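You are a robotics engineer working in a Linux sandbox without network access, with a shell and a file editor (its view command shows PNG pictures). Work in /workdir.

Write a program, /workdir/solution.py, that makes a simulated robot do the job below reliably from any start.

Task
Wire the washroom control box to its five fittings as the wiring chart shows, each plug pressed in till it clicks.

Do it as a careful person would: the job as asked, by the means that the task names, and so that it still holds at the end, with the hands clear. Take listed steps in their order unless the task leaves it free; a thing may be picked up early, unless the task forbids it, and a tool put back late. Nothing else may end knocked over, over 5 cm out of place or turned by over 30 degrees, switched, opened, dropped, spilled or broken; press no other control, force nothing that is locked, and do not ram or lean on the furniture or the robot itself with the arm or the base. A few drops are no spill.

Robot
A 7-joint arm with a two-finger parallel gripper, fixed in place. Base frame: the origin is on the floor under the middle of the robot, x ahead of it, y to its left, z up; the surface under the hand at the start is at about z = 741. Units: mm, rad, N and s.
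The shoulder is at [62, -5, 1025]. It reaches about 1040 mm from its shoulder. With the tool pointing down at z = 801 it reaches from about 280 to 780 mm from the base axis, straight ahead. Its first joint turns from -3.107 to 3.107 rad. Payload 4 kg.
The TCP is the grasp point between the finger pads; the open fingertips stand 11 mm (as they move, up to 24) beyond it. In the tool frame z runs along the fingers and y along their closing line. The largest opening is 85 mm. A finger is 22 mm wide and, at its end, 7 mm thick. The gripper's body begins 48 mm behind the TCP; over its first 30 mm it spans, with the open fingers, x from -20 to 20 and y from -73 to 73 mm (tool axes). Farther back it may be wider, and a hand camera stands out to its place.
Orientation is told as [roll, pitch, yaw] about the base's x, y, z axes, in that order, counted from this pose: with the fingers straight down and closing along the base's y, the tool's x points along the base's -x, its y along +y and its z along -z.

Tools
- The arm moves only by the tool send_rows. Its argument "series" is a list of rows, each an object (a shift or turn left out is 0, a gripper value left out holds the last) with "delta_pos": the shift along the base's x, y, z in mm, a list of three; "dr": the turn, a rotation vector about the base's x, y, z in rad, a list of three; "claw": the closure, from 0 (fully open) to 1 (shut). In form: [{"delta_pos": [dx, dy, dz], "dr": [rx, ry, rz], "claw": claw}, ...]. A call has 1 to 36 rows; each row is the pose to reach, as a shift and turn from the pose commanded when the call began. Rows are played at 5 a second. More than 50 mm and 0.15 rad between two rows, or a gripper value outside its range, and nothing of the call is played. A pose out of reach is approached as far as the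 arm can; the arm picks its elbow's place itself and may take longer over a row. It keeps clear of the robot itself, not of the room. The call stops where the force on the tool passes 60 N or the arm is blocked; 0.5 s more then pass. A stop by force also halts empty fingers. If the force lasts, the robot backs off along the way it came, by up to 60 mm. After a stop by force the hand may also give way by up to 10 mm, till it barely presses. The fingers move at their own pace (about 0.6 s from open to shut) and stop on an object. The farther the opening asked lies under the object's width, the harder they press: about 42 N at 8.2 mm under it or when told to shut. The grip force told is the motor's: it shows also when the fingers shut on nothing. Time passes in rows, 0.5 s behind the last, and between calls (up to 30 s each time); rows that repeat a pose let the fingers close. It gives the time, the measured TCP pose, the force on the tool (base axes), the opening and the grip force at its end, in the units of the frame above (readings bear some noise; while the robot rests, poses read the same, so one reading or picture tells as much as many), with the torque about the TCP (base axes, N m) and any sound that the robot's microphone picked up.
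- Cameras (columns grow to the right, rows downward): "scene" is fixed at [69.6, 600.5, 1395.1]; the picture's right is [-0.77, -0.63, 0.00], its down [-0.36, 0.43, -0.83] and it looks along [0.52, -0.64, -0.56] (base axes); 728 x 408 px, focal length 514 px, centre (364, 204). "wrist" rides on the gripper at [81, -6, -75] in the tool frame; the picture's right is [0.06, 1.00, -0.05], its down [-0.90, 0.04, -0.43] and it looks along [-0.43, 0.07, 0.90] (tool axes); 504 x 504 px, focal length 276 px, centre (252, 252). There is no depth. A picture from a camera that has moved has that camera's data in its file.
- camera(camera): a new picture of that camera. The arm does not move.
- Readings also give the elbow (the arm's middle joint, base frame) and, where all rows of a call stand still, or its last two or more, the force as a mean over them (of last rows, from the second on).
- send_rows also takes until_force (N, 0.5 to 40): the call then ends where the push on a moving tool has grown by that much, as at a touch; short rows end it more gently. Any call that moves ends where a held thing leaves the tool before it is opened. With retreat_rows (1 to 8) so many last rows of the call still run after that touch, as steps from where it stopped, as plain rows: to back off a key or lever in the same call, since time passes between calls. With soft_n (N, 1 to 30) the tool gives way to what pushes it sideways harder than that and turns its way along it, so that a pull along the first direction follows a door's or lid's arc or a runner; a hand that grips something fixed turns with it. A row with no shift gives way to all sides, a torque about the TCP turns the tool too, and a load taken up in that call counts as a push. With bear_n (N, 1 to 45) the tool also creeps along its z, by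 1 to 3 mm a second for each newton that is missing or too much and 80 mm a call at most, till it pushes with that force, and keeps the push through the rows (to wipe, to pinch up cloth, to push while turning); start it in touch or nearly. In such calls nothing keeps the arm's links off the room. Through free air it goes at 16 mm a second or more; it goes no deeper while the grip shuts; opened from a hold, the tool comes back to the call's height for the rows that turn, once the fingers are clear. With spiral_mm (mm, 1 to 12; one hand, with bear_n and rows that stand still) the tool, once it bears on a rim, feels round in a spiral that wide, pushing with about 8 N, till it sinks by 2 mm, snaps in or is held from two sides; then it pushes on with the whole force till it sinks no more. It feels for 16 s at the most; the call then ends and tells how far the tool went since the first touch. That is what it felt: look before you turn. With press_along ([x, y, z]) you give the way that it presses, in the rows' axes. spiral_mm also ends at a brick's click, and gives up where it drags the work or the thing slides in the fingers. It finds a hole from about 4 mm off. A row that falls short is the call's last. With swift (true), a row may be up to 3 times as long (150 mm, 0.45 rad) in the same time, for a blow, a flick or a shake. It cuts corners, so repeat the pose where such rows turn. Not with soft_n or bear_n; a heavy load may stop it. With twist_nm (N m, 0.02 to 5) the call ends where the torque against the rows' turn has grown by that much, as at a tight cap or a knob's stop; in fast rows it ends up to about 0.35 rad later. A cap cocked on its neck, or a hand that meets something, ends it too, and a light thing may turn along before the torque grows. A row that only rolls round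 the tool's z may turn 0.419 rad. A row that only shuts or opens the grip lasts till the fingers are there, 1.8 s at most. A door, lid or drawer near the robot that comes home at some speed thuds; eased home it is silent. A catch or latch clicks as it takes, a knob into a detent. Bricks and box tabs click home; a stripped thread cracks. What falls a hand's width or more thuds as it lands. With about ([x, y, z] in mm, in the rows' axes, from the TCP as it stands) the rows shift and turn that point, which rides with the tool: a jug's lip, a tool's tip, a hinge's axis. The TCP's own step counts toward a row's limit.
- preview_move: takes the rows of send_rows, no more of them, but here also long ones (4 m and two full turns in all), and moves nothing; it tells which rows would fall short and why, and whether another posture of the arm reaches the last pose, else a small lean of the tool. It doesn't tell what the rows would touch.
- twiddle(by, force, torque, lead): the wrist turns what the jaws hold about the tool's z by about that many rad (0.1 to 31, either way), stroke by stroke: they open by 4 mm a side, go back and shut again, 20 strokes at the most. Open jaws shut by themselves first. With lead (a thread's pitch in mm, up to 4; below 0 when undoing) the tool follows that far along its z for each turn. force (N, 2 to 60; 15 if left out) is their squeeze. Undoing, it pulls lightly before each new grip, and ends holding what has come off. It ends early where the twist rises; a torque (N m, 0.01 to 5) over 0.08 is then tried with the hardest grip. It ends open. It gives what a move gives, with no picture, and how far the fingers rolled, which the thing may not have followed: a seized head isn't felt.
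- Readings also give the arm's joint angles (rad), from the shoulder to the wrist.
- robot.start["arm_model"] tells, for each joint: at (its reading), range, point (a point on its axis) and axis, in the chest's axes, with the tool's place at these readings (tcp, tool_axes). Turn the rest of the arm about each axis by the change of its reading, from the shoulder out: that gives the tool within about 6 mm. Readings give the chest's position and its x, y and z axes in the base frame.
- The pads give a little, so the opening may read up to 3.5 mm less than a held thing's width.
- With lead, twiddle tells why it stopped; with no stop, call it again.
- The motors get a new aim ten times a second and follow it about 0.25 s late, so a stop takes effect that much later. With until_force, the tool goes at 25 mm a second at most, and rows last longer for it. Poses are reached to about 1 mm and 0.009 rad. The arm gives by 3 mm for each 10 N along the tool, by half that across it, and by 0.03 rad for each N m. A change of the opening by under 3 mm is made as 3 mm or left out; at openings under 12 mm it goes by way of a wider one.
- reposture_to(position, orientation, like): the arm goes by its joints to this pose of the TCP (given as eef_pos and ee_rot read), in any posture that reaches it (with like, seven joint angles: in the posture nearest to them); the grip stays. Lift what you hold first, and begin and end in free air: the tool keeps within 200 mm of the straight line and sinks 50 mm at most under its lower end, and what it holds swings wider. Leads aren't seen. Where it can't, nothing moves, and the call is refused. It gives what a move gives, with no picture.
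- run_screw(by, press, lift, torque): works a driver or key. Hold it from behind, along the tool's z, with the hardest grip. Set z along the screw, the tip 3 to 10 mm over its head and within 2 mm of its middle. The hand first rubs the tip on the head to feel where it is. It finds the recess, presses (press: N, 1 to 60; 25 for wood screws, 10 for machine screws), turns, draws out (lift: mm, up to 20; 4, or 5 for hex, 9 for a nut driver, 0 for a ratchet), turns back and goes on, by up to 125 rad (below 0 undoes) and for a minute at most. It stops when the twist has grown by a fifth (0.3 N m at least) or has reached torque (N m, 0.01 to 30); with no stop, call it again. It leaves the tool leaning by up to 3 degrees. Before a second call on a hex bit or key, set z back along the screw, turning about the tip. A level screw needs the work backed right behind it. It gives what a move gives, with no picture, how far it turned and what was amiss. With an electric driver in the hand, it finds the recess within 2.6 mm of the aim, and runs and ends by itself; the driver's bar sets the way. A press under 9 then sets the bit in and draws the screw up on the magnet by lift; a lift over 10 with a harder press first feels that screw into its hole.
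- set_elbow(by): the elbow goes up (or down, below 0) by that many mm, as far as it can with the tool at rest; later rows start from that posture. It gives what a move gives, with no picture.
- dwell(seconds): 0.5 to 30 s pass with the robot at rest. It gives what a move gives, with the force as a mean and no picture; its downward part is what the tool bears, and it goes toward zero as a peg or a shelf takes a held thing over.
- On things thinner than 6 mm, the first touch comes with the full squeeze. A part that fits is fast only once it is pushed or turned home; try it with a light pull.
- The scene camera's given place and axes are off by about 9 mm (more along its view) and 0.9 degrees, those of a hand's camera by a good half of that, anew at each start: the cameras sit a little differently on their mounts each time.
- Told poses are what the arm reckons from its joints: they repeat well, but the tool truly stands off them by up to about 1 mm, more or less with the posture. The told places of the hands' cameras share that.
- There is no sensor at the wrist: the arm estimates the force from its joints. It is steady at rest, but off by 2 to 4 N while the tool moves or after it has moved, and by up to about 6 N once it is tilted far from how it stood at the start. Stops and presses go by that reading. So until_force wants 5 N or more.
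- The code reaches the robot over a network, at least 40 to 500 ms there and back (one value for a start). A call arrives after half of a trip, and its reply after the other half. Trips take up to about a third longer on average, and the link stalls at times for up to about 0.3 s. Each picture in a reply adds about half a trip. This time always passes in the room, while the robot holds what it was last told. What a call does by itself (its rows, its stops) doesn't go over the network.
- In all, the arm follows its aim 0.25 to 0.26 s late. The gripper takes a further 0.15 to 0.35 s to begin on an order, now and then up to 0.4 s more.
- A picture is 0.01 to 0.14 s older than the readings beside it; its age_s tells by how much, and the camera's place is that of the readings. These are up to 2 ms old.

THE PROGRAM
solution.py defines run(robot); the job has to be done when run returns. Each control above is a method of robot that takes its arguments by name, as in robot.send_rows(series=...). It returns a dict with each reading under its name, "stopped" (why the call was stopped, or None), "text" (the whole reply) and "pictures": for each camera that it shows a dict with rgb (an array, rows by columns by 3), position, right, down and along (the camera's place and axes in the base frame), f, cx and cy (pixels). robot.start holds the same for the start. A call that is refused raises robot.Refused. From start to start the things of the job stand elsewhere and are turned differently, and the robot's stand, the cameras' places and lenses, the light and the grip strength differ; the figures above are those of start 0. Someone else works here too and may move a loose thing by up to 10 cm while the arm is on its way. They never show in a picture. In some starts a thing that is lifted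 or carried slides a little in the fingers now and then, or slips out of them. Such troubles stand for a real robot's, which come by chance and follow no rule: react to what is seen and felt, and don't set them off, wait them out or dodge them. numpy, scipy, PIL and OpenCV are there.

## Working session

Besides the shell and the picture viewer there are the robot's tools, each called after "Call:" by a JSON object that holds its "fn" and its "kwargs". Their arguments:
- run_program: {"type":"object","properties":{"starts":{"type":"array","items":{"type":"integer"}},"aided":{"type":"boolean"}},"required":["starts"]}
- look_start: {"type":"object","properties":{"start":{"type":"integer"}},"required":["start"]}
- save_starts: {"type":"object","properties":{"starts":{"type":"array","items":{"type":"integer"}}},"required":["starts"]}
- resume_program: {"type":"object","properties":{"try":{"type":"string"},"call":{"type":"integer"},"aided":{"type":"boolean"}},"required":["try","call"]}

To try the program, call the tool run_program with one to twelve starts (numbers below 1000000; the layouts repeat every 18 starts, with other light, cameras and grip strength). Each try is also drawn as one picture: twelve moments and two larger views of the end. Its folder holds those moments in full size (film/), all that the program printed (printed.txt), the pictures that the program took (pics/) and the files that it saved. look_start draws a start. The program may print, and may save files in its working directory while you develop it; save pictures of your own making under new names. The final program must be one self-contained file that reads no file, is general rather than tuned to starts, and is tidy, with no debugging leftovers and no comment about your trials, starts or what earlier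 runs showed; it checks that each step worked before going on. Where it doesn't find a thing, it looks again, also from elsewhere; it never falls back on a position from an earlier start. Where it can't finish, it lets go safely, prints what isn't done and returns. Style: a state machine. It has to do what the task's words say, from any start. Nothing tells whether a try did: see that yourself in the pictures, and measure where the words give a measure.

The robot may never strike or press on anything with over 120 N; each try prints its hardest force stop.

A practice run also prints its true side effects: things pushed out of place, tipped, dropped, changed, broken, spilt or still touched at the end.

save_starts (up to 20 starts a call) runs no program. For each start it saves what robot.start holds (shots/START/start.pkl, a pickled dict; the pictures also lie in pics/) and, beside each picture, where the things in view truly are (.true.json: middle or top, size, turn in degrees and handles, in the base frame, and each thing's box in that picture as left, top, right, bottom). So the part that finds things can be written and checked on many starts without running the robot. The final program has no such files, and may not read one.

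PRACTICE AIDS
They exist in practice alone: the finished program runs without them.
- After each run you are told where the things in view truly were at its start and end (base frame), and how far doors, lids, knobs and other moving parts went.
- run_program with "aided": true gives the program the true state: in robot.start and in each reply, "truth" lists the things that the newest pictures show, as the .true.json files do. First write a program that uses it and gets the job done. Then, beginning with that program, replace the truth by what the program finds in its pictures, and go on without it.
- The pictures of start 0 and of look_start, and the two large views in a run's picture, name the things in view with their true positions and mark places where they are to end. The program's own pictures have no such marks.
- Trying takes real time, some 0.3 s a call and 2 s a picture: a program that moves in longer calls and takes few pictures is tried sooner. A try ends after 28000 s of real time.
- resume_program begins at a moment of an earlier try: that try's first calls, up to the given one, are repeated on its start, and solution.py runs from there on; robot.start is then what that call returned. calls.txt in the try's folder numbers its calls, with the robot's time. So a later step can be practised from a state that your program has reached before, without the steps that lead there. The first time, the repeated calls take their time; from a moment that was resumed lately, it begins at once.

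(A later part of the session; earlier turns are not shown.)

```bash
cd /workdir && wc -l src/*.py dev.py && cat src/a_head.py src/b_arm.py src/j_job.py
```

```text
   70 src/a_head.py
  132 src/b_arm.py
  100 src/c_cam.py
  137 src/d_sock.py
  237 src/f_plug.py
   86 src/g_chart.py
  108 src/h_bench.py
  184 src/i_plan.py
  449 src/j_job.py
   51 dev.py
 1554 total
"""Wires the washroom control box to its five fittings as the wiring chart shows."""
import collections
import enum
import functools
import itertools

import cv2
import numpy as np
from scipy import ndimage
from scipy.optimize import least_squares, linear_sum_assignment
from scipy.spatial import cKDTree
from scipy.spatial.transform import Rotation

UP = np.array([0.0, 0.0, 1.0])
TOOL_DOWN = np.diag([-1.0, 1.0, -1.0])


# ---------------------------------------------------------------- geometry

def rot(vector):
    return Rotation.from_rotvec(vector).as_matrix()


def rotvec(matrix):
    return Rotation.from_matrix(matrix).as_rotvec()


def unit(vector):
    return vector / np.linalg.norm(vector, axis=-1, keepdims=True)


def wrap(angle):
    return (angle + np.pi) % (2 * np.pi) - np.pi


def heading(yaw):
    return np.array([np.cos(yaw), np.sin(yaw), 0.0])


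def pointing(yaw, slope):
    """Axes whose x points along `yaw` and rises by `slope`, and whose y is level."""
    return rot(yaw * UP) @ rot([0.0, -slope, 0.0])


def tool_axes(yaw, lean):
    """The tool's axes when the fingers point down and, by `lean`, ahead along `yaw`."""
    return pointing(yaw, lean) @ TOOL_DOWN


class Pose:
    """A frame: its origin p and its axes as the columns of R."""

    def __init__(self, p, R):
        self.p, self.R = np.array(p, float), np.array(R, float)

    def __matmul__(self, other):
        return Pose(self.out(other.p), self.R @ other.R)

    def out(self, points):
        return np.asarray(points, float) @ self.R.T + self.p

    def into(self, points):
        return (np.asarray(points, float) - self.p) @ self.R

    def inverse(self):
        return Pose(-self.p @ self.R, self.R.T)

    def shifted(self, by):
        return Pose(self.p + by, self.R)


# ---------------------------------------------------------------- the arm

class Kinematics:
    """The arm's model. It works with the elbow swung out and the wrist flipped, where
    no joint comes near its end while the hand camera is on the robot's side."""

    POSTURE = np.array([0.6, 1.0, 1.1, 1.6, 1.9, -1.0, 0.8])

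    def __init__(self, start):
        model = start["arm_model"]
        self.chest = Pose(start["chest position"], np.transpose(start["chest axes"]))
        self.at = np.array(model["at"])
        self.points = np.array(model["point"])
        self.axes = unit(np.array(model["axis"]))
        self.tool = Pose(model["tcp"], np.transpose(model["tool_axes"]))
        self.low, self.high = np.transpose(model["range"]) + [[0.12], [-0.12]]

    def forward(self, joints):
        """The tool's pose and its Jacobian."""
        frame, points, axes = self.chest, [], []
        for point, axis, angle in zip(self.points, self.axes, joints - self.at):
            points.append(frame.out(point))
            axes.append(frame.R @ axis)
            turn = rot(axis * angle)
            frame = frame @ Pose(point - turn @ point, turn)
        tool = frame @ self.tool
        return tool, np.hstack([np.cross(axes, tool.p - np.array(points)), axes]).T

    def solve(self, target, elbow):
        """Joint angles for the pose with the third joint at `elbow`, or None out of reach."""
        joints = self.POSTURE.copy()
        bearing = np.arctan2(target.p[1], target.p[0])
        yaw = np.arctan2(-target.R[0, 1], target.R[1, 1])
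        joints[0] += bearing
        joints[2] = elbow
        joints[6] = np.clip(joints[6] + yaw - bearing, -2.8, 2.8)
        free, weights = [0, 1, 3, 4, 5, 6], np.repeat([1.0, 300.0], 3)
        for _ in range(40):
            tool, jacobian = self.forward(joints)
            error = weights * np.r_[target.p - tool.p, rotvec(target.R @ tool.R.T)]
            if np.linalg.norm(error) < 0.3:
                return joints
            part = weights[:, None] * jacobian[:, free]
            step = np.linalg.solve(part.T @ part + 25 * np.eye(6), part.T @ error)
            joints[free] += step * min(1.0, 0.4 / np.abs(step).max())
            joints = np.clip(joints, self.low, self.high)
        return None


class Arm:
    """Moves the tool and keeps the latest readings."""

    def __init__(self, robot):
        self.robot = robot
        self.kinematics = Kinematics(robot.start)
        self.reading = robot.start
        self.aim = self.pose

    @property
    def pose(self):
        turn = Rotation.from_euler("xyz", self.reading["ee_rot"]).as_matrix()
        return Pose(self.reading["eef_pos"], turn @ TOOL_DOWN)

    @property
    def force(self):
        return np.array(self.reading["ft_force"], float)

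    @property
    def opening(self):
        return self.reading["gripper_width"]

    @property
    def joints(self):
        return np.array(self.reading["joint angles"], float)

    def joints_for(self, target):
        for elbow in (1.1, 1.4, 0.8, 1.7):
            if (joints := self.kinematics.solve(target, elbow)) is not None:
                return joints
        return None

    def play(self, poses, opening=None, **options):
        """Plays one row for each pose. Returns why the arm stopped early, or None."""
        for first in range(0, len(poses), 36):
            part = poses[first:first + 36]
            rows = [{"delta_pos": (pose.p - self.aim.p).tolist(),
                     "dr": rotvec(pose.R @ self.aim.R.T).tolist()} for pose in part]
            if opening is not None:
                for row in rows:
                    row["claw"] = float(np.clip(1 - opening / 85.0, 0, 1))
            self.reading = self.robot.send_rows(series=rows, **options)
            stopped = self.reading["stopped"]
            if not stopped and np.linalg.norm(self.pose.p - part[-1].p) > 15:
                stopped = "fell short"
            self.aim = self.pose if stopped or "bear_n" in options else part[-1]
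            if stopped:
                return stopped
        return None

    def path(self, targets, step=40.0):
        """Poses along straight lines through the targets, `step` mm apart at most."""
        poses, last = [], self.aim
        for target in targets:
            shift, turn = target.p - last.p, rotvec(target.R @ last.R.T)
            count = int(max(np.linalg.norm(shift) / step, np.linalg.norm(turn) / 0.13)) + 1
            poses += [Pose(last.p + shift * k, rot(turn * k) @ last.R)
                      for k in np.arange(1, count + 1) / count]
            last = target
        return poses

    def move(self, *targets, step=40.0, rest=0, opening=None, **options):
        poses = self.path(targets, step)
        return self.play(poses + poses[-1:] * rest, opening, **options)

    def grip(self, opening):
        self.move(self.aim, opening=opening, rest=1)

    def swing(self, target):
        """Goes to a pose in free air and ends in the working posture. Tells if it got there."""
        joints = self.joints_for(target)
        if joints is None:
            return False
        angles = Rotation.from_matrix(target.R @ TOOL_DOWN).as_euler("xyz")
        try:
            self.reading = self.robot.reposture_to(
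                position=target.p.tolist(), orientation=angles.tolist(), like=joints.tolist())
        except self.robot.Refused:
            return False
        self.aim = self.pose if self.reading["stopped"] else target
        return not self.reading["stopped"]


# ---------------------------------------------------------------- the job

class State(enum.Enum):
    FIND_SOCKETS = enum.auto()
    READ_CHART = enum.auto()
    FEEL_TABLE = enum.auto()
    CHOOSE = enum.auto()
    INSPECT = enum.auto()
    PICK = enum.auto()
    TAKE_UP = enum.auto()
    UNPLUG = enum.auto()
    LIFT_CLEAR = enum.auto()
    PAY_OUT = enum.auto()
    CARRY = enum.auto()
    INSERT = enum.auto()
    RELEASE = enum.auto()
    LAY_DOWN = enum.auto()
    CHECK = enum.auto()
    FINISH = enum.auto()
    DONE = enum.auto()


class Job:
    """The state machine. Each state is the method of its name, which returns the next state."""

    TRIES = 14          # for each lead
    NOSE_UP = 0.035     # pushing bends the hand nose down by about as much

    def __init__(self, robot):
        self.robot = robot
        self.arm = Arm(robot)
        self.camera = Camera(robot, self.arm)
        self.bench = self.pilot = None
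        self.labels = []                        # the lettering above each socket
        self.wiring = {}                        # colour: its two sockets
        self.tries = collections.Counter()      # colour: how often it has been gone for
        self.widths = []                        # of the plugs gripped so far
        self.since_click = 0                    # tries since a plug last went home
        self.misses = []                        # tool poses of grasps that came to nothing
        self.pressed_at = {}                    # socket: the tool's pose when its plug went home
        self.overview, self.closeups = [], []
        self.plug = self.socket = self.grasp = None
        self.held = None                        # the plug's pose in the tool frame

    def run(self):
        state = State.FIND_SOCKETS
        while state is not State.DONE:
            state = getattr(self, state.name.lower())()

    # -------- getting to know the bench

    def views_from(self, poses):
        return [self.camera.shoot() for pose in poses if self.arm.swing(pose)]

    def find_sockets(self):
        """Finds the ten sockets from afar, then measures them, and the camera, from near by."""
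        aimed, views = self.camera.aimed, []
        for ahead, aside in ((715, 80), (715, 220), (680, -80), (820, 60)):
            views += self.views_from(
                aimed(np.array([ahead, aside + y, 790.0]), 0, dip, distance) for y, dip, distance in
                ((-210, 0.95, 400), (-210, 0.6, 300), (0, 0.6, 300), (210, 0.6, 300), (210, 0.95, 400)))
            row = find_socket_row(views, np.arange(720, 860, 2.0))
            if row is None or len(sockets := list_sockets(views, row)) < 10:
                continue
            views += self.views_from(
                aimed(sockets[k], rotvec(row.R)[2] + turn, dip, 230) for k, turn, dip in
                ((1, 0, 0.55), (2, -0.6, 0.7), (5, -0.6, 0.45), (5, 0, 0.78), (5, 0.6, 0.45),
                 (7, 0.6, 0.7), (8, 0, 0.55)))
            sockets, sightings = calibrate(self.camera, views, row, sockets)
            row = row_frame(sockets)
            if sightings.min() >= 2 and np.abs(row.into(sockets)[:, [0, 2]]).max() < 3:
                self.bench = Bench(sockets)
                self.pilot = Pilot(self.arm, self.camera, self.bench)
                self.labels = [socket_label(views, row, socket) for socket in sockets]
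                return State.READ_CHART
        return State.FINISH

    def read_chart(self):
        for aside, distance in ((0, 440), (-90, 400), (90, 400), (0, 360), (0, 520)):
            middle = self.bench.row.out([230, aside - 20, 230])
            for scene in self.pilot.look(middle, [(0, dip, distance) for dip in (0.5, 0.58, 0.66)]):
                self.wiring = read_chart(scene, self.labels) or {}
                if self.wiring:
                    return State.FEEL_TABLE
        return State.FINISH

    def survey(self, back=120, turn=0.0):
        """Takes new pictures of all the table in front of the board."""
        frame = self.bench.frame
        sweep = np.linspace(-330, 330, 4) * (1 if frame.into(self.arm.pose.p)[1] < 0 else -1)
        choices = [(turn, 1.2, 350), (turn, 1.05, 380), (0, 1.35, 350), (0, 0.9, 420)]
        self.overview = [scene for y in sweep for scene in self.pilot.look(frame.out([-back, y, 0]), choices)]

    def feel_table(self):
        """Touches a bare spot with the fingertips to learn the table's height."""
        self.survey()
        places, room = free_places(self.overview, self.bench, self.bench.row.R[:, 1])
        merit = np.minimum(room, 45) - 0.05 * np.linalg.norm(places - self.bench.frame.out([-130, 0, 0]), axis=1)
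        self.arm.grip(15)
        for place in places[np.argsort(-merit)[:60:20]]:
            down = jaws_at(Pose(place, self.bench.row.R), 0, 0, 0.25, 0, 15)
            if self.pilot.travel(down.shifted(18 * UP)) and self.arm.move(down.shifted(-15 * UP), step=1, until_force=6):
                self.bench.table = self.arm.pose.out([11, 0, tip_reach(15)])[2]
                return State.CHOOSE
        return State.FINISH

    # -------- one plug

    def wanted(self):
        """For each lead that is not done, its empty sockets."""
        empty = {colour: [k for k in sockets if k not in self.bench.seated] for colour, sockets in self.wiring.items()}
        return {colour: sockets for colour, sockets in empty.items() if sockets}

    def loose_plugs(self, scenes, colour, around=None):
        found = find_plugs(scenes, colour, self.bench.frame, self.bench.half, around)
        homes = [self.bench.home(k).p for k in self.bench.seated]
        return [plug for _, plug in found if all(np.linalg.norm(plug.pose.p - home) > 20 for home in homes)]

    def choose(self):
        """Looks over the table and settles which plug goes into which socket next."""
        wanted = {colour: sockets for colour, sockets in self.wanted().items() if self.tries[colour] < self.TRIES}
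        if not wanted:
            return State.CHECK
        begun = {colour: sockets for colour, sockets in wanted.items() if len(sockets) == 1}
        if begun and self.since_click >= 4:
            return State.UNPLUG
        wanted = begun or wanted
        for outlook in ((120, 0.0), (60, 0.5), (230, -0.5)):
            if not self.overview:
                self.survey(*outlook)
            loose = {colour: plugs[:len(sockets)] for colour, sockets in wanted.items()
                     if (plugs := self.loose_plugs(self.overview, colour))}
            if not self.bench.length and (whole := [plugs for plugs in loose.values() if len(plugs) == 2]):
                self.bench.length = lead_length(whole, self.overview, self.bench.table)
            if loose and self.bench.length:
                rank = {colour: self.tries[colour] // 4 for colour in loose}
                first = {colour: plugs for colour, plugs in loose.items() if rank[colour] == min(rank.values())}
                self.plug = choose_plug(first, wanted, self.misses, self.overview, self.bench)
                self.socket = wanted[self.plug.colour][0]
                return State.INSPECT
            self.overview = []
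        if begun:
            return State.UNPLUG
        self.tries.update(dict.fromkeys(wanted, self.TRIES // 2))
        return State.CHECK

    def start_over(self):
        self.overview = []
        return State.CHOOSE

    def measure_plug(self, guess):
        """Fits the plug to the close-ups and tells if they show it. One that seems to lie
< truncated lines 368-383 >
        ranked = rank_grasps(self.plug, self.closeups, self.bench)
        for _, grasp in sorted(ranked, key=lambda pair: pair[0] + 10 * repeats(pair[1].tool)):
            pushing = [self.bench.entering(socket, 22) @ upright.inverse() @ grasp.tool
                       for socket in self.wanted()[self.plug.colour] if grasp.for_socket]
            if (self.pilot.allows(grasp.tool, grasp.opening, 3)
                    and self.pilot.allows(self.hover(grasp.tool), grasp.opening)
                    and self.pilot.allows(self.pilot.raised(grasp.tool, 150), grasp.opening)
                    and all(self.arm.joints_for(tool) is not None for tool in pushing)):
                return grasp
        return None

    @staticmethod
    def hover(tool):
        return tool.shifted(-50 * tool.R[:, 2])

    def inspect(self):
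        """Looks at the plug from three sides and plans how to take it."""
        colour, place = self.plug.colour, self.plug.pose.p
        self.tries[colour] += 1
        self.since_click += 1
        self.closeups = []
        for side in (-1, 0, 1):
            angles = ((1.2, 0.95), (0.8, 0.9), (0.5, 0.8)) if side else ((0, 1.25), (0, 1.1), (0, 0.9), (0, 0.7))
            self.closeups += self.pilot.look(place, [(side * turn, dip, distance) for turn, dip in angles
                                                     for distance in (215, 250, 290)])
        plugs = self.loose_plugs(self.closeups, colour, place)[:len(self.wanted()[colour])]
        guess = min(plugs, key=lambda plug: np.linalg.norm(plug.pose.p - place), default=self.plug)
        if len(self.closeups) < 2 or not self.measure_plug(guess):
            return self.start_over()
        self.grasp = self.plan_grasp()
        return State.PICK if self.grasp else self.start_over()

    def pick(self):
        """Makes sure that the plug is still there, goes down, grips and checks the grip."""
        arm, grasp = self.arm, self.grasp
        arm.grip(grasp.opening)
        if not self.pilot.travel(self.hover(grasp.tool)):
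            self.misses.append(grasp.tool)
            return self.start_over()
        scene, before = Scene(self.camera.shoot(), self.bench.frame), self.plug
        if before.likeness(scene)[0] < min(before.likeness(earlier)[0] for earlier in self.closeups) - 0.35:
            return self.start_over()
        self.closeups.append(scene)
        self.plug = plug = before.fitted([scene], LYING, 2.0) if grasp.for_socket else before
        upright = Pose([*plug.pose.p[:2], before.pose.p[2]], pointing(plug.yaw, before.slope))
        target = upright @ Pose(before.pose.p, pointing(before.yaw, before.slope)).inverse() @ grasp.tool
        arm.aim = arm.pose
        arm.move(target, step=4, until_force=8)
        if np.linalg.norm(arm.pose.p - target.p) < 2.5:
            arm.grip(0)
            self.held = Pose(arm.pose.into(upright.p), target.R.T @ upright.R)
            if not grasp.for_socket and arm.opening > 1:
                return State.LAY_DOWN
            if grasp.for_socket and 2 * plug.half - 1.5 < arm.opening < 2 * plug.extent(target.R[:, 1]) + 1.5:
                self.held.p[1] = 0.0
                if abs(before.roll) < 0.1:
                    self.widths.append(arm.opening)
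                    self.bench.half = np.median(self.widths) / 2
                return State.TAKE_UP
            arm.grip(grasp.opening)
        self.misses.append(grasp.tool)
        arm.move(self.hover(target), step=10)
        return self.start_over()

    def holding(self, plug_pose):
        """The tool's pose that puts the held plug at this pose."""
        return plug_pose @ self.held.inverse()

    def tow(self, *targets):
        """Moves with a lead in the hand and stops if it snags. Tells if the hand got there."""
        poses = self.arm.path(targets, step=12)
        for first in range(0, len(poses), 24):
            if self.arm.play(poses[first:first + 24], until_force=9):
                return False
            joints = self.arm.joints_for(self.arm.aim)
            if (joints is not None and abs(joints[2] - self.arm.joints[2]) > 0.4
                    and self.arm.aim.p[2] > self.bench.table + 60):
                self.arm.swing(self.arm.aim)
        return True

    def plug_sits_well(self):
        """Looks at the plug in the hand. A small shift up or down is taken into account."""
        scene = Scene(self.camera.shoot(), self.bench.frame, margin=0)
        meant = scene.tool @ self.held
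        found = self.plug.at(meant @ Pose(np.zeros(3), rot([0.6 * self.plug.roll, 0, 0])))
        found = found.fitted([scene], (1.0, 0.5, 1.5, 0.02 + abs(self.plug.roll), 0.02, 0.02, 0.03), 4.0)
        drop = meant.into(found.pose.out([Plug.PIN * found.half, 0, 0]))[2]
        self.held = self.held @ Pose([0, 0, drop], np.eye(3))
        NOTE('in hand', round(drop, 1), meant.into(found.pose.p), round(found.likeness(scene)[0], 2))
        return found.likeness(scene)[0] > 0.6 and abs(drop) < 4

    def lost_plug(self):
        self.arm.grip(30)
        return self.start_over()

    def take_up(self):
        """Lifts the plug forward and nose up, so that a cord that lay across its boot slides off."""
        arm, bench = self.arm, self.bench
        now = self.plug.at(arm.aim @ self.held)
        course = [arm.aim.shifted(-30 * arm.aim.R[:, 2])]
        if max(burdens(self.plug, self.closeups, bench).values()) > 1.5:
            x, y, _ = bench.frame.into(now.pose.p + 50 * heading(now.yaw))
            ahead = bench.frame.out([min(x, -70), y, 0]) - now.pose.p
            tilted = (self.holding(Pose(now.pose.p + ahead + height * UP, pointing(now.yaw, slope)))
                      for height, slope in ((100, 0.9), (85, 0.7), (70, 0.5)))
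            course = [arm.aim.shifted(8 * UP), arm.aim.shifted(0.7 * ahead + 25 * UP),
                      *itertools.islice((tool for tool in tilted if self.pilot.allows(tool, 15, 10)), 1)]
            NOTE('shed', len(course))
        if not self.tow(*course):
            return State.LAY_DOWN
        return State.LIFT_CLEAR if len(self.wanted()[self.plug.colour]) == 2 else State.CARRY

    def unplug(self):
        """A lead's second plug is out of reach: pulls the first one out again, to lay the lead anew."""
        arm, bench = self.arm, self.bench
        colour = next(colour for colour, sockets in self.wanted().items()
                      if len(sockets) == 1 and self.tries[colour] < self.TRIES)
        self.tries[colour] += 1
        self.socket, = bench.seated.intersection(self.wiring[colour])
        self.plug = Plug(colour, bench.home(self.socket), bench.half)
        self.grasp = Grasp(self.pressed_at[self.socket], 2 * bench.half + 12, True)
        self.survey()
        self.closeups = []
        arm.grip(self.grasp.opening)
        above = self.grasp.tool.shifted(bench.row.R @ [-16, 0, 70])
        if not self.pilot.travel(above) or arm.move(self.grasp.tool, step=4, until_force=8):
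            return self.start_over()
        arm.grip(0)
        self.held = arm.pose.inverse() @ self.plug.pose
        if arm.move(arm.aim.shifted(bench.row.R @ [-40, 0, 0]), step=2):
            arm.move(self.grasp.tool, step=2)
            arm.grip(self.grasp.opening)
            arm.move(above, step=20)
            self.since_click = 0
            return self.start_over()
        bench.seated.remove(self.socket)
        return State.LIFT_CLEAR

    def dangling(self, point):
        """The tool's pose from which the held lead hangs down from the point, or None out of reach."""
        for slope in np.arange(0, 1.1, 0.2):
            tool = self.holding(Pose(point, pointing(self.bench.yaw, slope)) @ Pose([45, 0, 0], np.eye(3)))
            tool = tool.shifted(11 * self.bench.row.R[:, 0])
            if self.arm.joints_for(tool.shifted(15 * UP)) is not None:
                return tool
        return None

    def lift_clear(self):
        """Lifts the whole lead off the table, so that it slides out from among the others."""
        frame = self.bench.frame
        x, y, _ = np.clip(frame.into(self.plug.pose.p), (-170, -330, 0), (-100, 330, 0))
        low = self.holding(Pose(frame.out([x, y, 130]), frame.R))
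        tops = (self.dangling(frame.out([x - back, share * y, self.bench.length + 50]))
                for share in (1, 0.8, 0.5) for back in (50, 0, 100))
        top = next(filter(None, tops), None)
        return State.PAY_OUT if top and self.tow(low, top) else State.LAY_DOWN

    def pay_out(self):
        """Sets the hanging plug on bare table and draws the cord aside, so that the plug lies down."""
        colour = self.plug.colour
        for landing in rank_landings(self.overview, self.bench, colour, self.wiring[colour]):
            course = [self.dangling(landing.place + aside * landing.way + (self.bench.length - drop) * UP)
                      for aside, drop in ((-23, -50), (-23, 30), (90, 70), (190, 150))]
            if all(course):
                self.socket = landing.socket
                NOTE('landing', self.socket, self.bench.frame.into(landing.place), np.degrees(np.arctan2(-landing.way[1], -landing.way[0])).round(), self.bench.length)
                done = self.tow(course[0]) and not self.arm.move(*course[1:], step=12, until_force=9)
                return State.CARRY if done else State.LAY_DOWN
        return State.CARRY

    def carry(self):
        """Brings the plug over the other leads in front of its socket."""
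        arm, row = self.arm, self.bench.row
        x, y, z = row.into((arm.aim @ self.held).p)
        clear = arm.aim.shifted(row.R @ [min(-100 - x, 0), 0, max(35 - z, 0)])
        before = self.holding(self.bench.entering(self.socket, -85, self.NOSE_UP)).shifted(35 * UP)
        return State.INSERT if self.tow(clear, before) and self.plug_sits_well() else State.LAY_DOWN

    def tip(self):
        return (self.arm.pose @ self.held).out([Plug.PIN * self.bench.half, 0, 0])

    def clicked(self):
        return "snap" in (self.arm.reading.get("heard") or "")

    def push(self, force):
        self.arm.move(self.arm.aim.shifted(self.bench.row.R @ [22, 0, 4]), step=1.5, until_force=force)
        return self.clicked()

    def insert(self):
        """Feels for the socket and presses till the plug clicks; where it jams, at other slopes."""
        arm, axis = self.arm, self.bench.row.R[:, 0]

        def at(depth, slope=0.0):
            return self.holding(self.bench.entering(self.socket, depth, self.NOSE_UP + slope))

        arm.move(at(-28).shifted(30 * UP), at(-22), step=15, rest=1)
        for slope in (0.0, 0.09, -0.09):
            arm.aim = arm.pose
            arm.move(at(-6, slope), step=5, until_force=8)
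            arm.move(at(14, slope), step=1.5, until_force=7)
            home = self.clicked()
            if not home:
                arm.play([arm.aim] * 3, bear_n=28, spiral_mm=3, press_along=axis.tolist(),
                         about=(self.tip() - arm.pose.p).tolist())
                home = self.clicked() or self.push(38)
            if home:
                return State.RELEASE
            arm.move(arm.aim.shifted(-30 * axis), step=4)
            if arm.opening < self.bench.half:
                return self.lost_plug()
        arm.move(at(-60).shifted(35 * UP), step=15)
        return State.LAY_DOWN

    def release(self):
        arm, axis = self.arm, self.bench.row.R[:, 0]
        if arm.force @ axis > -12:
            self.push(15)
        arm.move(arm.aim.shifted(0.15 * (arm.force @ axis) * axis))
        self.pressed_at[self.socket] = arm.pose
        arm.grip(2 * self.bench.half + 9)
        arm.move(arm.aim.shifted(70 * UP - 16 * axis), step=20)
        self.bench.seated.add(self.socket)
        self.misses, self.since_click = [], 0
        return self.start_over()

    def lay_down(self):
        """Lays the held plug on bare table, pointing at the board, to take it anew from there."""
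        arm, bench = self.arm, self.bench
        if arm.opening < 1:
            return self.lost_plug()
        now = self.plug.at(arm.pose @ self.held)
        places, room = free_places(self.overview + self.closeups, bench, bench.row.R[:, 0])
        merit = (np.minimum(room, 26) - 0.07 * np.linalg.norm(places - now.pose.p, axis=1)
                 - 0.03 * np.linalg.norm(places - bench.entering(self.socket, -110).p, axis=1))
        for mate in bench.sockets[list(bench.seated.intersection(self.wiring[now.colour]))]:
            merit -= 0.3 * np.maximum(np.linalg.norm(places - mate, axis=1) - 340, 0)
        turn = wrap(bench.yaw - now.yaw)
        turn -= np.clip(turn, -0.7, 0.7)
        goals = (Pose(place + (bench.half + 1) * UP, rot((now.yaw + share * turn) * UP))
                 for share in (1, 0.7, 0.4, 0) for place in places[np.argsort(-merit)[:60:3]])
        down = next((tool for tool in map(self.holding, goals) if self.pilot.allows(tool, 30, 10)
                     and abs(arm.joints_for(tool)[6] - arm.joints[6]) < 2.9), arm.aim)
        tips = down.out(box_corners((-11, -8, tip_reach(0)), (11, 8, 0)))
        down = down.shifted(UP * max(bench.table + 2 - tips[:, 2].min(), 0))
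        self.tow(self.pilot.raised(arm.aim, 55), self.pilot.raised(arm.aim, 85), down.shifted(60 * UP))
        arm.move(arm.aim.shifted(UP * (down.p[2] - arm.aim.p[2])), step=4, until_force=8)
        self.plug = self.plug.at(arm.pose @ self.held)
        arm.grip(max(arm.opening + 10, 20))
        arm.move(self.hover(arm.aim), step=15)
        self.misses.append(self.grasp.tool)
        return State.INSPECT if self.since_click % 4 else self.start_over()

    # -------- the end

    def check(self):
        """Looks at every socket that took a plug. One that has lost it is wired again."""
        for colour, socket in sorted(((colour, k) for colour, sockets in self.wiring.items()
                                      for k in sockets if k in self.bench.seated), key=lambda pair: pair[1]):
            home = Plug(colour, self.bench.home(socket), self.bench.half)
            scenes = self.pilot.look(home.pose.p, [(0, dip, 220) for dip in (1.15, 1.0, 0.85, 0.7)])
            if scenes and home.fitted(scenes, (2, 1, 0.3, 0.05, 0.03, 0.03, 0.05)).likeness(scenes[0])[0] < 0.4:
                self.bench.seated.remove(socket)
        unfinished = any(self.tries[colour] < self.TRIES for colour in self.wanted())
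        return self.start_over() if unfinished else State.FINISH

    def finish(self):
        if self.bench is None:
            print("Not done: the sockets were not found, so nothing is wired.")
            return State.DONE
        self.pilot.open_wide()
        self.pilot.stand_back()
        if not self.wiring:
            print("Not done: the wiring chart could not be read, so nothing is wired.")
        for colour, sockets in self.wanted().items():
            print(f"Not done: {len(sockets)} of the {colour} lead's plugs could not be plugged in.")
        return State.DONE


def run(robot):
    Job(robot).run()
```

```bash
cd /workdir && sed -n 130,172p src/j_job.py; cat src/c_cam.py src/d_sock.py src/h_bench.py dev.py
```

```text
            if not self.overview:
                self.survey(*outlook)
            loose = {colour: plugs[:len(sockets)] for colour, sockets in wanted.items()
                     if (plugs := self.loose_plugs(self.overview, colour))}
            if not self.bench.length and (whole := [plugs for plugs in loose.values() if len(plugs) == 2]):
                self.bench.length = lead_length(whole, self.overview, self.bench.table)
            if loose and self.bench.length:
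                rank = {colour: self.tries[colour] // 4 for colour in loose}
                first = {colour: plugs for colour, plugs in loose.items() if rank[colour] == min(rank.values())}
                self.plug = choose_plug(first, wanted, self.misses, self.overview, self.bench)
                self.socket = wanted[self.plug.colour][0]
                return State.INSPECT
            self.overview = []
        if begun:
            return State.UNPLUG
        self.tries.update(dict.fromkeys(wanted, self.TRIES // 2))
        return State.CHECK

    def start_over(self):
        self.overview = []
        return State.CHOOSE

    def measure_plug(self, guess):
        """Fits the plug to the close-ups and tells if they show it. One that seems to lie
        level, or to rest on the table, is taken to do so."""
        likeness, plug = settle_plug(guess, self.closeups)
        axes = pointing(plug.yaw, plug.slope * (abs(plug.slope) > 0.03)) @ rot([plug.roll * (abs(plug.roll) > 0.12), 0, 0])
        self.plug = Plug(plug.colour, Pose(plug.pose.p, axes), self.bench.half)
        gap = plug.pose.p[2] - self.plug.extent(UP) - self.bench.table
        if gap < 3:
            self.plug = self.plug.at(self.plug.pose.shifted(-gap * UP))
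        return likeness > 0.55

    def plan_grasp(self):
        """The best grasp that the arm can make and that has not just failed, or None."""
        def repeats(tool):
            return sum(np.linalg.norm(tool.p - miss.p) < 12 and abs(tool.R[:, 1] @ miss.R[:, 1]) > 0.95
                       for miss in self.misses)

        upright = Pose(self.plug.pose.p, pointing(self.plug.yaw, self.plug.slope))
        ranked = rank_grasps(self.plug, self.closeups, self.bench)
        for _, grasp in sorted(ranked, key=lambda pair: pair[0] + 10 * repeats(pair[1].tool)):
            pushing = [self.bench.entering(socket, 22) @ upright.inverse() @ grasp.tool

# ---------------------------------------------------------------- the hand camera

def tip_reach(opening):
    """How far the fingertips stand beyond the TCP at this opening."""
    return np.sqrt(57.2 ** 2 - (opening / 2 - 4.9) ** 2) - 32.1


def gripper_boxes(opening):
    """The gripper as boxes in the tool frame, each given by its low and its high corner."""
    gap, tip = opening / 2, tip_reach(opening)
    half = np.array([((-11, gap, tip - 65), (11, gap + 8, tip)),
                     ((-8, gap, tip - 60), (8, gap + 15, tip - 8)),
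                     ((-18, gap + 2, -75), (18, gap + 32, tip - 40)),
                     ((-18, 0, -90), (18, 62, -55)),
                     ((-38, 0, -110), (38, 45, -60))])
    return np.vstack([half, np.sort(half * [1, -1, 1], axis=1)])


def box_corners(low, high):
    return np.array(list(itertools.product(*zip(low, high))), float)


class Camera:
    """The wrist camera. `error` is the true camera frame within the told one."""

    def __init__(self, robot, arm):
        self.robot, self.arm = robot, arm
        self.error = Pose(np.zeros(3), np.eye(3))
        self.mount = arm.pose.inverse() @ View(self, robot.start["pictures"]["wrist"], 85).told

    def shoot(self):
        picture = self.robot.camera(camera="wrist")["pictures"]["wrist"]
        return View(self, picture, self.arm.opening)

    def aimed(self, point, yaw, dip, distance):
        """The tool's pose from which the camera looks at the point, `dip` below level."""
        along = self.mount.R[:, 2]
        axes = tool_axes(yaw, np.pi / 2 - dip - np.arctan2(-along[0], along[2]))
        return Pose(point - axes @ (along * distance + self.mount.p), axes)


class View:
    """One picture of the wrist camera."""

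    def __init__(self, camera, picture, opening):
        self.camera, self.opening = camera, opening
        self.rgb = np.asarray(picture["rgb"], np.uint8)
        self.told = Pose(picture["position"],
                         np.transpose([picture[key] for key in ("right", "down", "along")]))
        self.f = picture["f"]
        self.centre = np.array([picture["cx"], picture["cy"]]) - 0.5

    @property
    def pose(self):
        return self.told @ self.camera.error

    @property
    def tool(self):
        return self.told @ self.camera.mount.inverse()

    @property
    def grey(self):
        return self.rgb.astype(np.float32).mean(axis=2)

    def project(self, points):
        local = self.pose.into(points)
        return self.centre + self.f * local[..., :2] / np.maximum(local[..., 2:], 1.0)

    def rays(self, pixels):
        flat = (np.asarray(pixels, float) - self.centre) / self.f
        return unit(np.concatenate([flat, np.ones_like(flat[..., :1])], -1)) @ self.pose.R.T

    def on_level(self, pixels, height):
        rays, origin = self.rays(pixels), self.pose.p
        return origin + rays * ((height - origin[2]) / np.minimum(rays[..., 2:], -1e-3))

    def paint(self, mask, points, value=1):
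        """Fills the outline of a convex body, given by its corners."""
        pixels = np.clip(self.project(points), -4000, 4000)
        cv2.fillConvexPoly(mask, cv2.convexHull(np.round(pixels * 8).astype(np.int32)),
                           value, shift=3)

    def clear(self, margin=3.0):
        """1 where the hand does not hide the room, else 0."""
        mask = np.ones(self.rgb.shape[:2], np.uint8)
        for low, high in gripper_boxes(self.opening):
            self.paint(mask, self.tool.out(box_corners(low - margin, high + margin)), 0)
        return mask


def sample(image, pixels):
    """The image at a two-dimensional array of pixel places; 0 outside it."""
    places = np.clip(pixels, -99, 9999).astype(np.float32)
    return cv2.remap(image.astype(np.float32), places[..., 0], places[..., 1], cv2.INTER_LINEAR)


def grid(origin, across, down, columns, rows):
    return origin + np.multiply.outer(rows, down)[:, None] + np.multiply.outer(columns, across)


# ---------------------------------------------------------------- sockets

def dark_spots(view):
    """Pixels of small dark spots that stand alone on an even, pale ground."""
    grey, clear = view.grey, view.clear(6)
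    circle = np.array([heading(angle)[:2] for angle in np.arange(16) * np.pi / 8])
    spots = []
    for size in (4.0, 2.8, 2.0, 1.4):
        smooth = cv2.GaussianBlur(grey, (0, 0), size)
        depth = 1 - smooth / (cv2.GaussianBlur(grey, (0, 0), 2 * size) + 8)
        peaks = (depth == ndimage.maximum_filter(depth, 5)) & (depth > 0.15) & (clear > 0)
        pixels = np.argwhere(peaks)[:, ::-1].astype(float)[:20000]
        if not len(pixels):
            continue
        calm = cv2.GaussianBlur(grey, (0, 0), 0.7)
        ring = sample(calm, pixels[:, None] + circle * (2.3 * size + 1.5))
        core = sample(calm, pixels[:, None] + circle * 0.5 * size).mean(axis=1)
        alone = (ring.min(1) > 0.75 * ring.max(1)) & (core < 0.62 * ring.min(1) - 8)
        for pixel in pixels[alone]:
            if all(np.linalg.norm(pixel - other) > 5 for other in spots):
                spots.append(pixel)
    return np.array(spots).reshape(-1, 2)


def find_socket_row(views, heights):
    """The level line along which dark spots of several views meet, as a frame with x into
    the faces and y along the row; None if there is none."""
    spots = [dark_spots(view) for view in views]
    owner = np.concatenate([np.full(len(found), k) for k, found in enumerate(spots)])
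    best, row = 6.0, None
    for height in heights if len(owner) else ():
        points = np.vstack([view.on_level(found, height) for view, found in zip(views, spots)])
        pairs = cKDTree(points).query_pairs(8.0, output_type="ndarray")
        pairs = pairs[owner[pairs[:, 0]] != owner[pairs[:, 1]]]
        if len(pairs) < 6:
            continue
        weight = np.exp(-np.sum((points[pairs[:, 0]] - points[pairs[:, 1]]) ** 2, 1) / 40)
        middles = points[pairs].mean(axis=1)
        for yaw in np.arange(-0.7, 0.7, 0.01):
            depth = middles @ heading(yaw)
            near = np.abs(depth[:, None] - depth) < 5
            votes = near @ weight
            members = middles[near[votes.argmax()]]
            if votes.max() > best and np.ptp(members[:, 1]) > 200:
                best, row = votes.max(), members
    return None if row is None else row_frame(row)


def row_frame(points):
    slope = np.polyfit(points[:, 1], points[:, 0], 1)[0]
    return Pose(points.mean(axis=0), rot(-np.arctan(slope) * UP))


def socket_likeness(view, row, origin, half_width, half_height, step):
    """How well a bore in a metal ring explains the picture, over a patch of the row's plane.
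    Returns the patch's points and a score from 0 to 1 for each."""
    reach = int(round(7.0 / step))
    columns, rows = (np.arange(-count, count + 1) * step for count in
                     (int(half_width / step) + reach, int(half_height / step) + reach))
    points = grid(origin, row.R[:, 1], UP, columns, rows)
    pixels = view.project(points)
    patch = sample(view.grey, pixels).astype(float)
    radius = np.hypot(*np.mgrid[-reach:reach + 1, -reach:reach + 1]) * step
    inside = radius <= 7.0
    blur = 0.8 * np.clip(view.pose.into(origin)[2], 100, 350) / view.f
    ring, bore = (1 / (1 + np.exp(1.7 * (radius[inside] - edge) / blur)) for edge in (3.7, 2.8))
    basis, triangle = np.linalg.qr(np.transpose([np.ones_like(ring), ring, bore]))
    parts = []
    for column in (basis * np.sign(np.diag(triangle))).T:
        kernel = np.zeros(radius.shape)
        kernel[inside] = column
        parts.append(cv2.filter2D(patch, -1, kernel))
    spread = cv2.filter2D(patch ** 2, -1, inside.astype(float)) - parts[0] ** 2
    on_pale = np.minimum(parts[1], 0) ** 2 + np.minimum(parts[2], 0) ** 2
    on_dark = np.maximum(0.45 * parts[1] - 0.89 * parts[2], 0) ** 2
    score = np.maximum(on_pale, on_dark) / (spread + 6.0 * inside.sum())
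    seen = ndimage.minimum_filter(sample(view.clear(1.5), pixels), int(10 / step)) > 0.99
    keep = (slice(reach, -reach),) * 2
    return points[keep], np.where(seen, score, np.nan)[keep]


def list_sockets(views, row):
    """Rough places of all sockets along the row, from left to right."""
    profiles = []
    for view in views:
        points, score = socket_likeness(view, row, row.p, 600, 5, 0.5)
        line = points[len(points) // 2]
        near = np.linalg.norm(line - view.pose.p, axis=1) < 450
        profiles.append(ndimage.maximum_filter1d(np.nan_to_num(score).max(axis=0) * near, 9))
    profile = ndimage.gaussian_filter1d(np.sort(profiles, axis=0)[-2:].mean(axis=0), 4)
    peaks = np.flatnonzero((profile == ndimage.maximum_filter1d(profile, 91)) & (profile > 0.45))
    return line[np.sort(peaks[np.argsort(-profile[peaks])[:10]])[::-1]]


def spot_socket(view, row, guess, reach):
    """Where the view shows the socket near `guess`, as a point of the row's plane, or None."""
    points, score = socket_likeness(view, row, guess, reach, reach, 0.25)
    if not np.nan_to_num(score).max() > 0.5:
        return None
    i, j = np.unravel_index(np.nanargmax(score), score.shape)
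    around = np.pad(score, 1, constant_values=np.nan)[i:i + 3, j:j + 3]
    if np.isnan(around).any():
        return None
    up, left = (0.125 * (a - c) / min(a - 2 * b + c, -1e-9) for a, b, c in (around[:, 1], around[1]))
    return points[i, j] + up * UP + left * row.R[:, 1]


def calibrate(camera, views, row, sockets):
    """Adjusts the camera's mounting error and the sockets' places to all their sightings.
    Returns the places, and for each the number of views that agree with it."""
    for reach in (9.0, 3.0):
        sightings = [(v, s, view.project(point))
                     for v, view in enumerate(views) for s, socket in enumerate(sockets)
                     if unit(socket - view.pose.p) @ row.R[:, 0] > 0.4
                     and (point := spot_socket(view, row, socket, reach)) is not None]
        if len(sightings) < 2 * len(sockets):
            return sockets, np.zeros(len(sockets))
        by, of, pixels = (np.array(column) for column in zip(*sightings))
        origins = np.array([view.told.p for view in views])[by]
        axes = np.array([view.told.R for view in views])[by]

        def misfit(x):
            error = Pose(x[:3], rot(x[3:6] / 300))
            places, sway = np.split(x[6:].reshape(-1, 3), [len(sockets)])
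            local = error.into(np.einsum("ni,nij->nj", places[of] - origins - sway[by], axes))
            seen = views[0].centre + views[0].f * local[:, :2] / local[:, 2:]
            return np.r_[(seen - pixels).ravel() / 0.25, sway.ravel() / 0.4, x[:6] / 4]

        fit = least_squares(misfit, np.r_[np.zeros(6), sockets.ravel(), np.zeros(3 * len(views))],
                            loss="soft_l1", f_scale=2.0, max_nfev=60)
        camera.error = Pose(fit.x[:3], rot(fit.x[3:6] / 300))
        sockets = fit.x[6:6 + sockets.size].reshape(-1, 3)
        row = row_frame(sockets)
    agree = np.linalg.norm(fit.fun[:pixels.size].reshape(-1, 2), axis=1) < 5
    return sockets, np.bincount(of[agree], minlength=len(sockets))


# ---------------------------------------------------------------- moving about the bench

@functools.lru_cache(maxsize=None)
def hand_points(opening):
    """Points all over the gripper, its camera and the wrist, in the tool frame."""
    boxes = [*gripper_boxes(opening), ((60, -34, -110), (115, 28, -62)),
             ((-62, -30, -120), (-40, 30, -80)), ((-42, -42, -260), (42, 42, -110))]
    return np.array([point for low, high in boxes for point in itertools.product(
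        *(np.linspace(a, b, 2 + int((b - a) / 14)) for a, b in zip(low, high)))])


class Bench:
    """The table, the board with its sockets, and what is plugged into them."""

    def __init__(self, sockets):
        self.sockets = sockets
        self.row = row_frame(sockets)
        self.yaw = rotvec(self.row.R)[2]
        self.table = self.row.p[2] - 48.0   # until it has been felt
        self.half = 7.4                     # a plug's half width, until one has been gripped
        self.length = None                  # of a lead, once it has been measured
        self.seated = set()

    @property
    def frame(self):
        return Pose([*self.row.p[:2], self.table], self.row.R)

    def entering(self, socket, depth, slope=0.0):
        """The pose of a plug whose tip is that deep in the socket."""
        return (Pose(self.sockets[socket], self.row.R) @ Pose([depth, 0, 0], rot([0, -slope, 0]))
                @ Pose([-Plug.PIN * self.half, 0, 0], np.eye(3)))

    def home(self, socket):
        return self.entering(socket, (Plug.PIN - Plug.BODY[0]) * self.half)

    def clearance(self, tool, opening):
        """How far the hand keeps from the board, the chart behind it and the seated plugs."""
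        local = self.frame.into(self.sockets)
        right, left, level = local[:, 1].min(), local[:, 1].max(), local[:, 2].mean()
        boxes = [((-15, right - 75, 0), (130, left + 75, 14)),
                 ((0, right - 50, 0), (130, left + 50, level + 42)),
                 ((14, right - 40, 0), (130, left + 40, level + 100)),
                 ((130, right, 0), (400, left, 400))]
        boxes += [(local[k] - [40, 8, 8], local[k] + [0, 8, 8]) for k in self.seated]
        low, high = np.transpose(boxes, (1, 0, 2))
        points = self.frame.into(tool.out(hand_points(round(opening))))[:, None]
        return np.linalg.norm(points - np.clip(points, low, high), axis=2).min()


class Pilot:
    """Takes the empty hand from place to place, over the board and the leads."""

    def __init__(self, arm, camera, bench):
        self.arm, self.camera, self.bench = arm, camera, bench

    def allows(self, tool, opening, margin=5.0):
        return self.bench.clearance(tool, opening) > margin and self.arm.joints_for(tool) is not None

    def raised(self, tool, height):
        """The pose lifted to that height over the table, and drawn back a little."""
        rise = max(self.bench.table + height - tool.p[2], 0.0)
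        return tool.shifted(rise * (UP - 0.2 * unit(tool.p * [1, 1, 0])))

    def swing_is_free(self, target):
        joints = self.arm.joints_for(target)
        if joints is None:
            return False
        way = [self.arm.kinematics.forward(q)[0] for q in np.linspace(self.arm.joints, joints, 16)]
        return all(tool.p[2] > self.bench.table + 85
                   and self.bench.clearance(tool, self.arm.opening) > 12 for tool in way)

    def travel(self, target):
        """Tells if the hand got there."""
        for height in (105, 150, 200, 270, 300):
            start, end = self.raised(self.arm.aim, height), self.raised(target, min(height, 270))
            if start.p[2] > self.arm.aim.p[2]:
                self.arm.move(start, step=25)
            if height == 300:
                self.stand_back()
            if self.swing_is_free(end) and self.arm.swing(end):
                return end.p[2] == target.p[2] or not self.arm.move(target, step=20, rest=1)
        return False

    def stand_back(self):
        """Takes the working posture high over the table and well away from the board."""
        place = self.bench.frame.out([-230, 0, 300])
        self.arm.move(self.raised(self.arm.aim, 220), Pose(place, self.arm.aim.R), step=25)
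        self.arm.swing(Pose(place, tool_axes(self.bench.yaw, 0.1)))

    def open_wide(self):
        if self.arm.opening < 80:
            for height in (105, 150, 200):
                if self.bench.clearance(self.raised(self.arm.aim, height), 85) > 12:
                    break
            self.arm.move(self.raised(self.arm.aim, height), step=25)
            self.arm.grip(85)

    def look(self, point, choices):
        """A scene of the point from the first of the (turn, dip, distance) choices that the
        arm can take, in a list that is empty if it can take none."""
        self.open_wide()
        for turn, dip, distance in choices:
            target = self.camera.aimed(point, self.bench.yaw + turn, dip, distance)
            if self.allows(target, 85, 18) and self.travel(target):
                return [Scene(self.camera.shoot(), self.bench.frame)]
        return []



# ================= development wrapper
import pickle,traceback,time
def run(robot):
    np.set_printoptions(precision=1,suppress=True,linewidth=200)
    out=open('out.txt','w');log=[];st={'tag':'','truth':None}
    def P(*a): print(*a,file=out,flush=True)
    globals()['NOTE']=lambda *a: P('     :',*a)
    class R:
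        start=robot.start;Refused=robot.Refused
        def camera(s,**k):
            r=robot.camera(**k)
            if k['camera']!='wrist': return r
            p=r['pictures']['wrist'];st['truth']=r.get('truth')
            log.append((st['tag'],p,dict({k:v for k,v in job.arm.reading.items() if k not in('pictures','arm_model','text')},truth=r.get('truth'))));return r
        def note(s,r,n,k):
            k={a:b for a,b in k.items() if a in('until_force','bear_n')}
            if r['stopped'] or r.get('heard') or 'bear_n' in k or k.get('until_force')==38:
                P('     .',n,k,'t',r['time_s'],'F',np.array(r['ft_force']),'open',r['gripper_width'],r.get('heard'),(r['stopped'] or '')[11:42],((job.arm.__class__.pose.fget(type('A',(),{'reading':r}))@job.held).out([Plug.PIN*job.bench.half,0,0])-job.bench.sockets[job.socket])@job.bench.row.R if st['tag'] in('insert','release') else '')
            return r
        def send_rows(s,**k): return s.note(robot.send_rows(**k),'rows',k)
        def reposture_to(s,**k):
            try: return s.note(robot.reposture_to(**k),'swing',k)
            except robot.Refused as e: P('     . refused',str(e)[:30],job.arm.joints,np.array(k['like']));raise
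    job=Job(R())
    def show(p): return f'{job.bench.frame.into(p.pose.p)} yaw {np.degrees(p.yaw):.0f} slope {np.degrees(p.slope):.1f} roll {np.degrees(p.roll):.0f}'
    def true(p):
        T=[t for t in st['truth'] or () if t['name']==p.colour+' plug']
        if not T: return ''
        t=min(T,key=lambda t:np.linalg.norm(t['centre']-p.pose.p));return f"| true-est {p.pose.into(t['centre'])} yaw {t['yaw']+90} slope {t['tilt']-90}"
    def wrapstate(name):
        f=getattr(job,name)
        def g():
            st['tag']=name;n0=len(log);t0=time.process_time();nxt=f();x=''
            if name=='find_sockets' and job.bench: x=f'{job.bench.sockets[0]} {job.bench.sockets[-1]} {job.camera.error.p}'
            if name=='read_chart': x=job.wiring
            if name=='feel_table': x=f'{job.bench.table:.1f} {job.bench.row.p[2]-job.bench.table:.1f}'
            if nxt is State.INSPECT: x=f'{job.plug.colour}->{job.socket} {show(job.plug)}'
            if nxt is State.PICK: g_=job.grasp;x=f'{show(job.plug)} {true(job.plug)} GRASP {g_.for_socket} open {g_.opening:.0f} at {job.plug.pose.into(g_.tool.out([0,0,25]))} lean {np.arccos(-g_.tool.R[2,2]*.9999):.2f} turn {wrap(np.arctan2(-g_.tool.R[0,1],g_.tool.R[1,1])-job.plug.yaw):.1f}'
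            if name=='pick': x=f'open {job.arm.opening} {true(job.plug)}'
            if name=='carry' and len(log)>n0: x=true(job.plug.at(job.arm.pose@job.held))
            P(f"{job.arm.reading['time_s']:.0f}s #{n0}-{len(log)} cpu {time.process_time()-t0:.0f} {name}>{nxt.name}",x);return nxt
        setattr(job,name,g)
    for s in State:
        if s is not State.DONE: wrapstate(s.name.lower())
    try: job.run()
    except Exception: P(traceback.format_exc());print('CRASH')
    P('END',job.bench and sorted(job.bench.seated),dict(job.tries))
    if job.bench: pickle.dump((job.bench.sockets,job.camera.error.p,job.camera.error.R),open('cal.pkl','wb'));pickle.dump((job.bench.table,job.bench.half),open('table.pkl','wb'))
    pickle.dump((robot.start,[(t,{k:v for k,v in p.items() if k!='rgb'},r) for t,p,r in log]),open('log.pkl','wb'))
```

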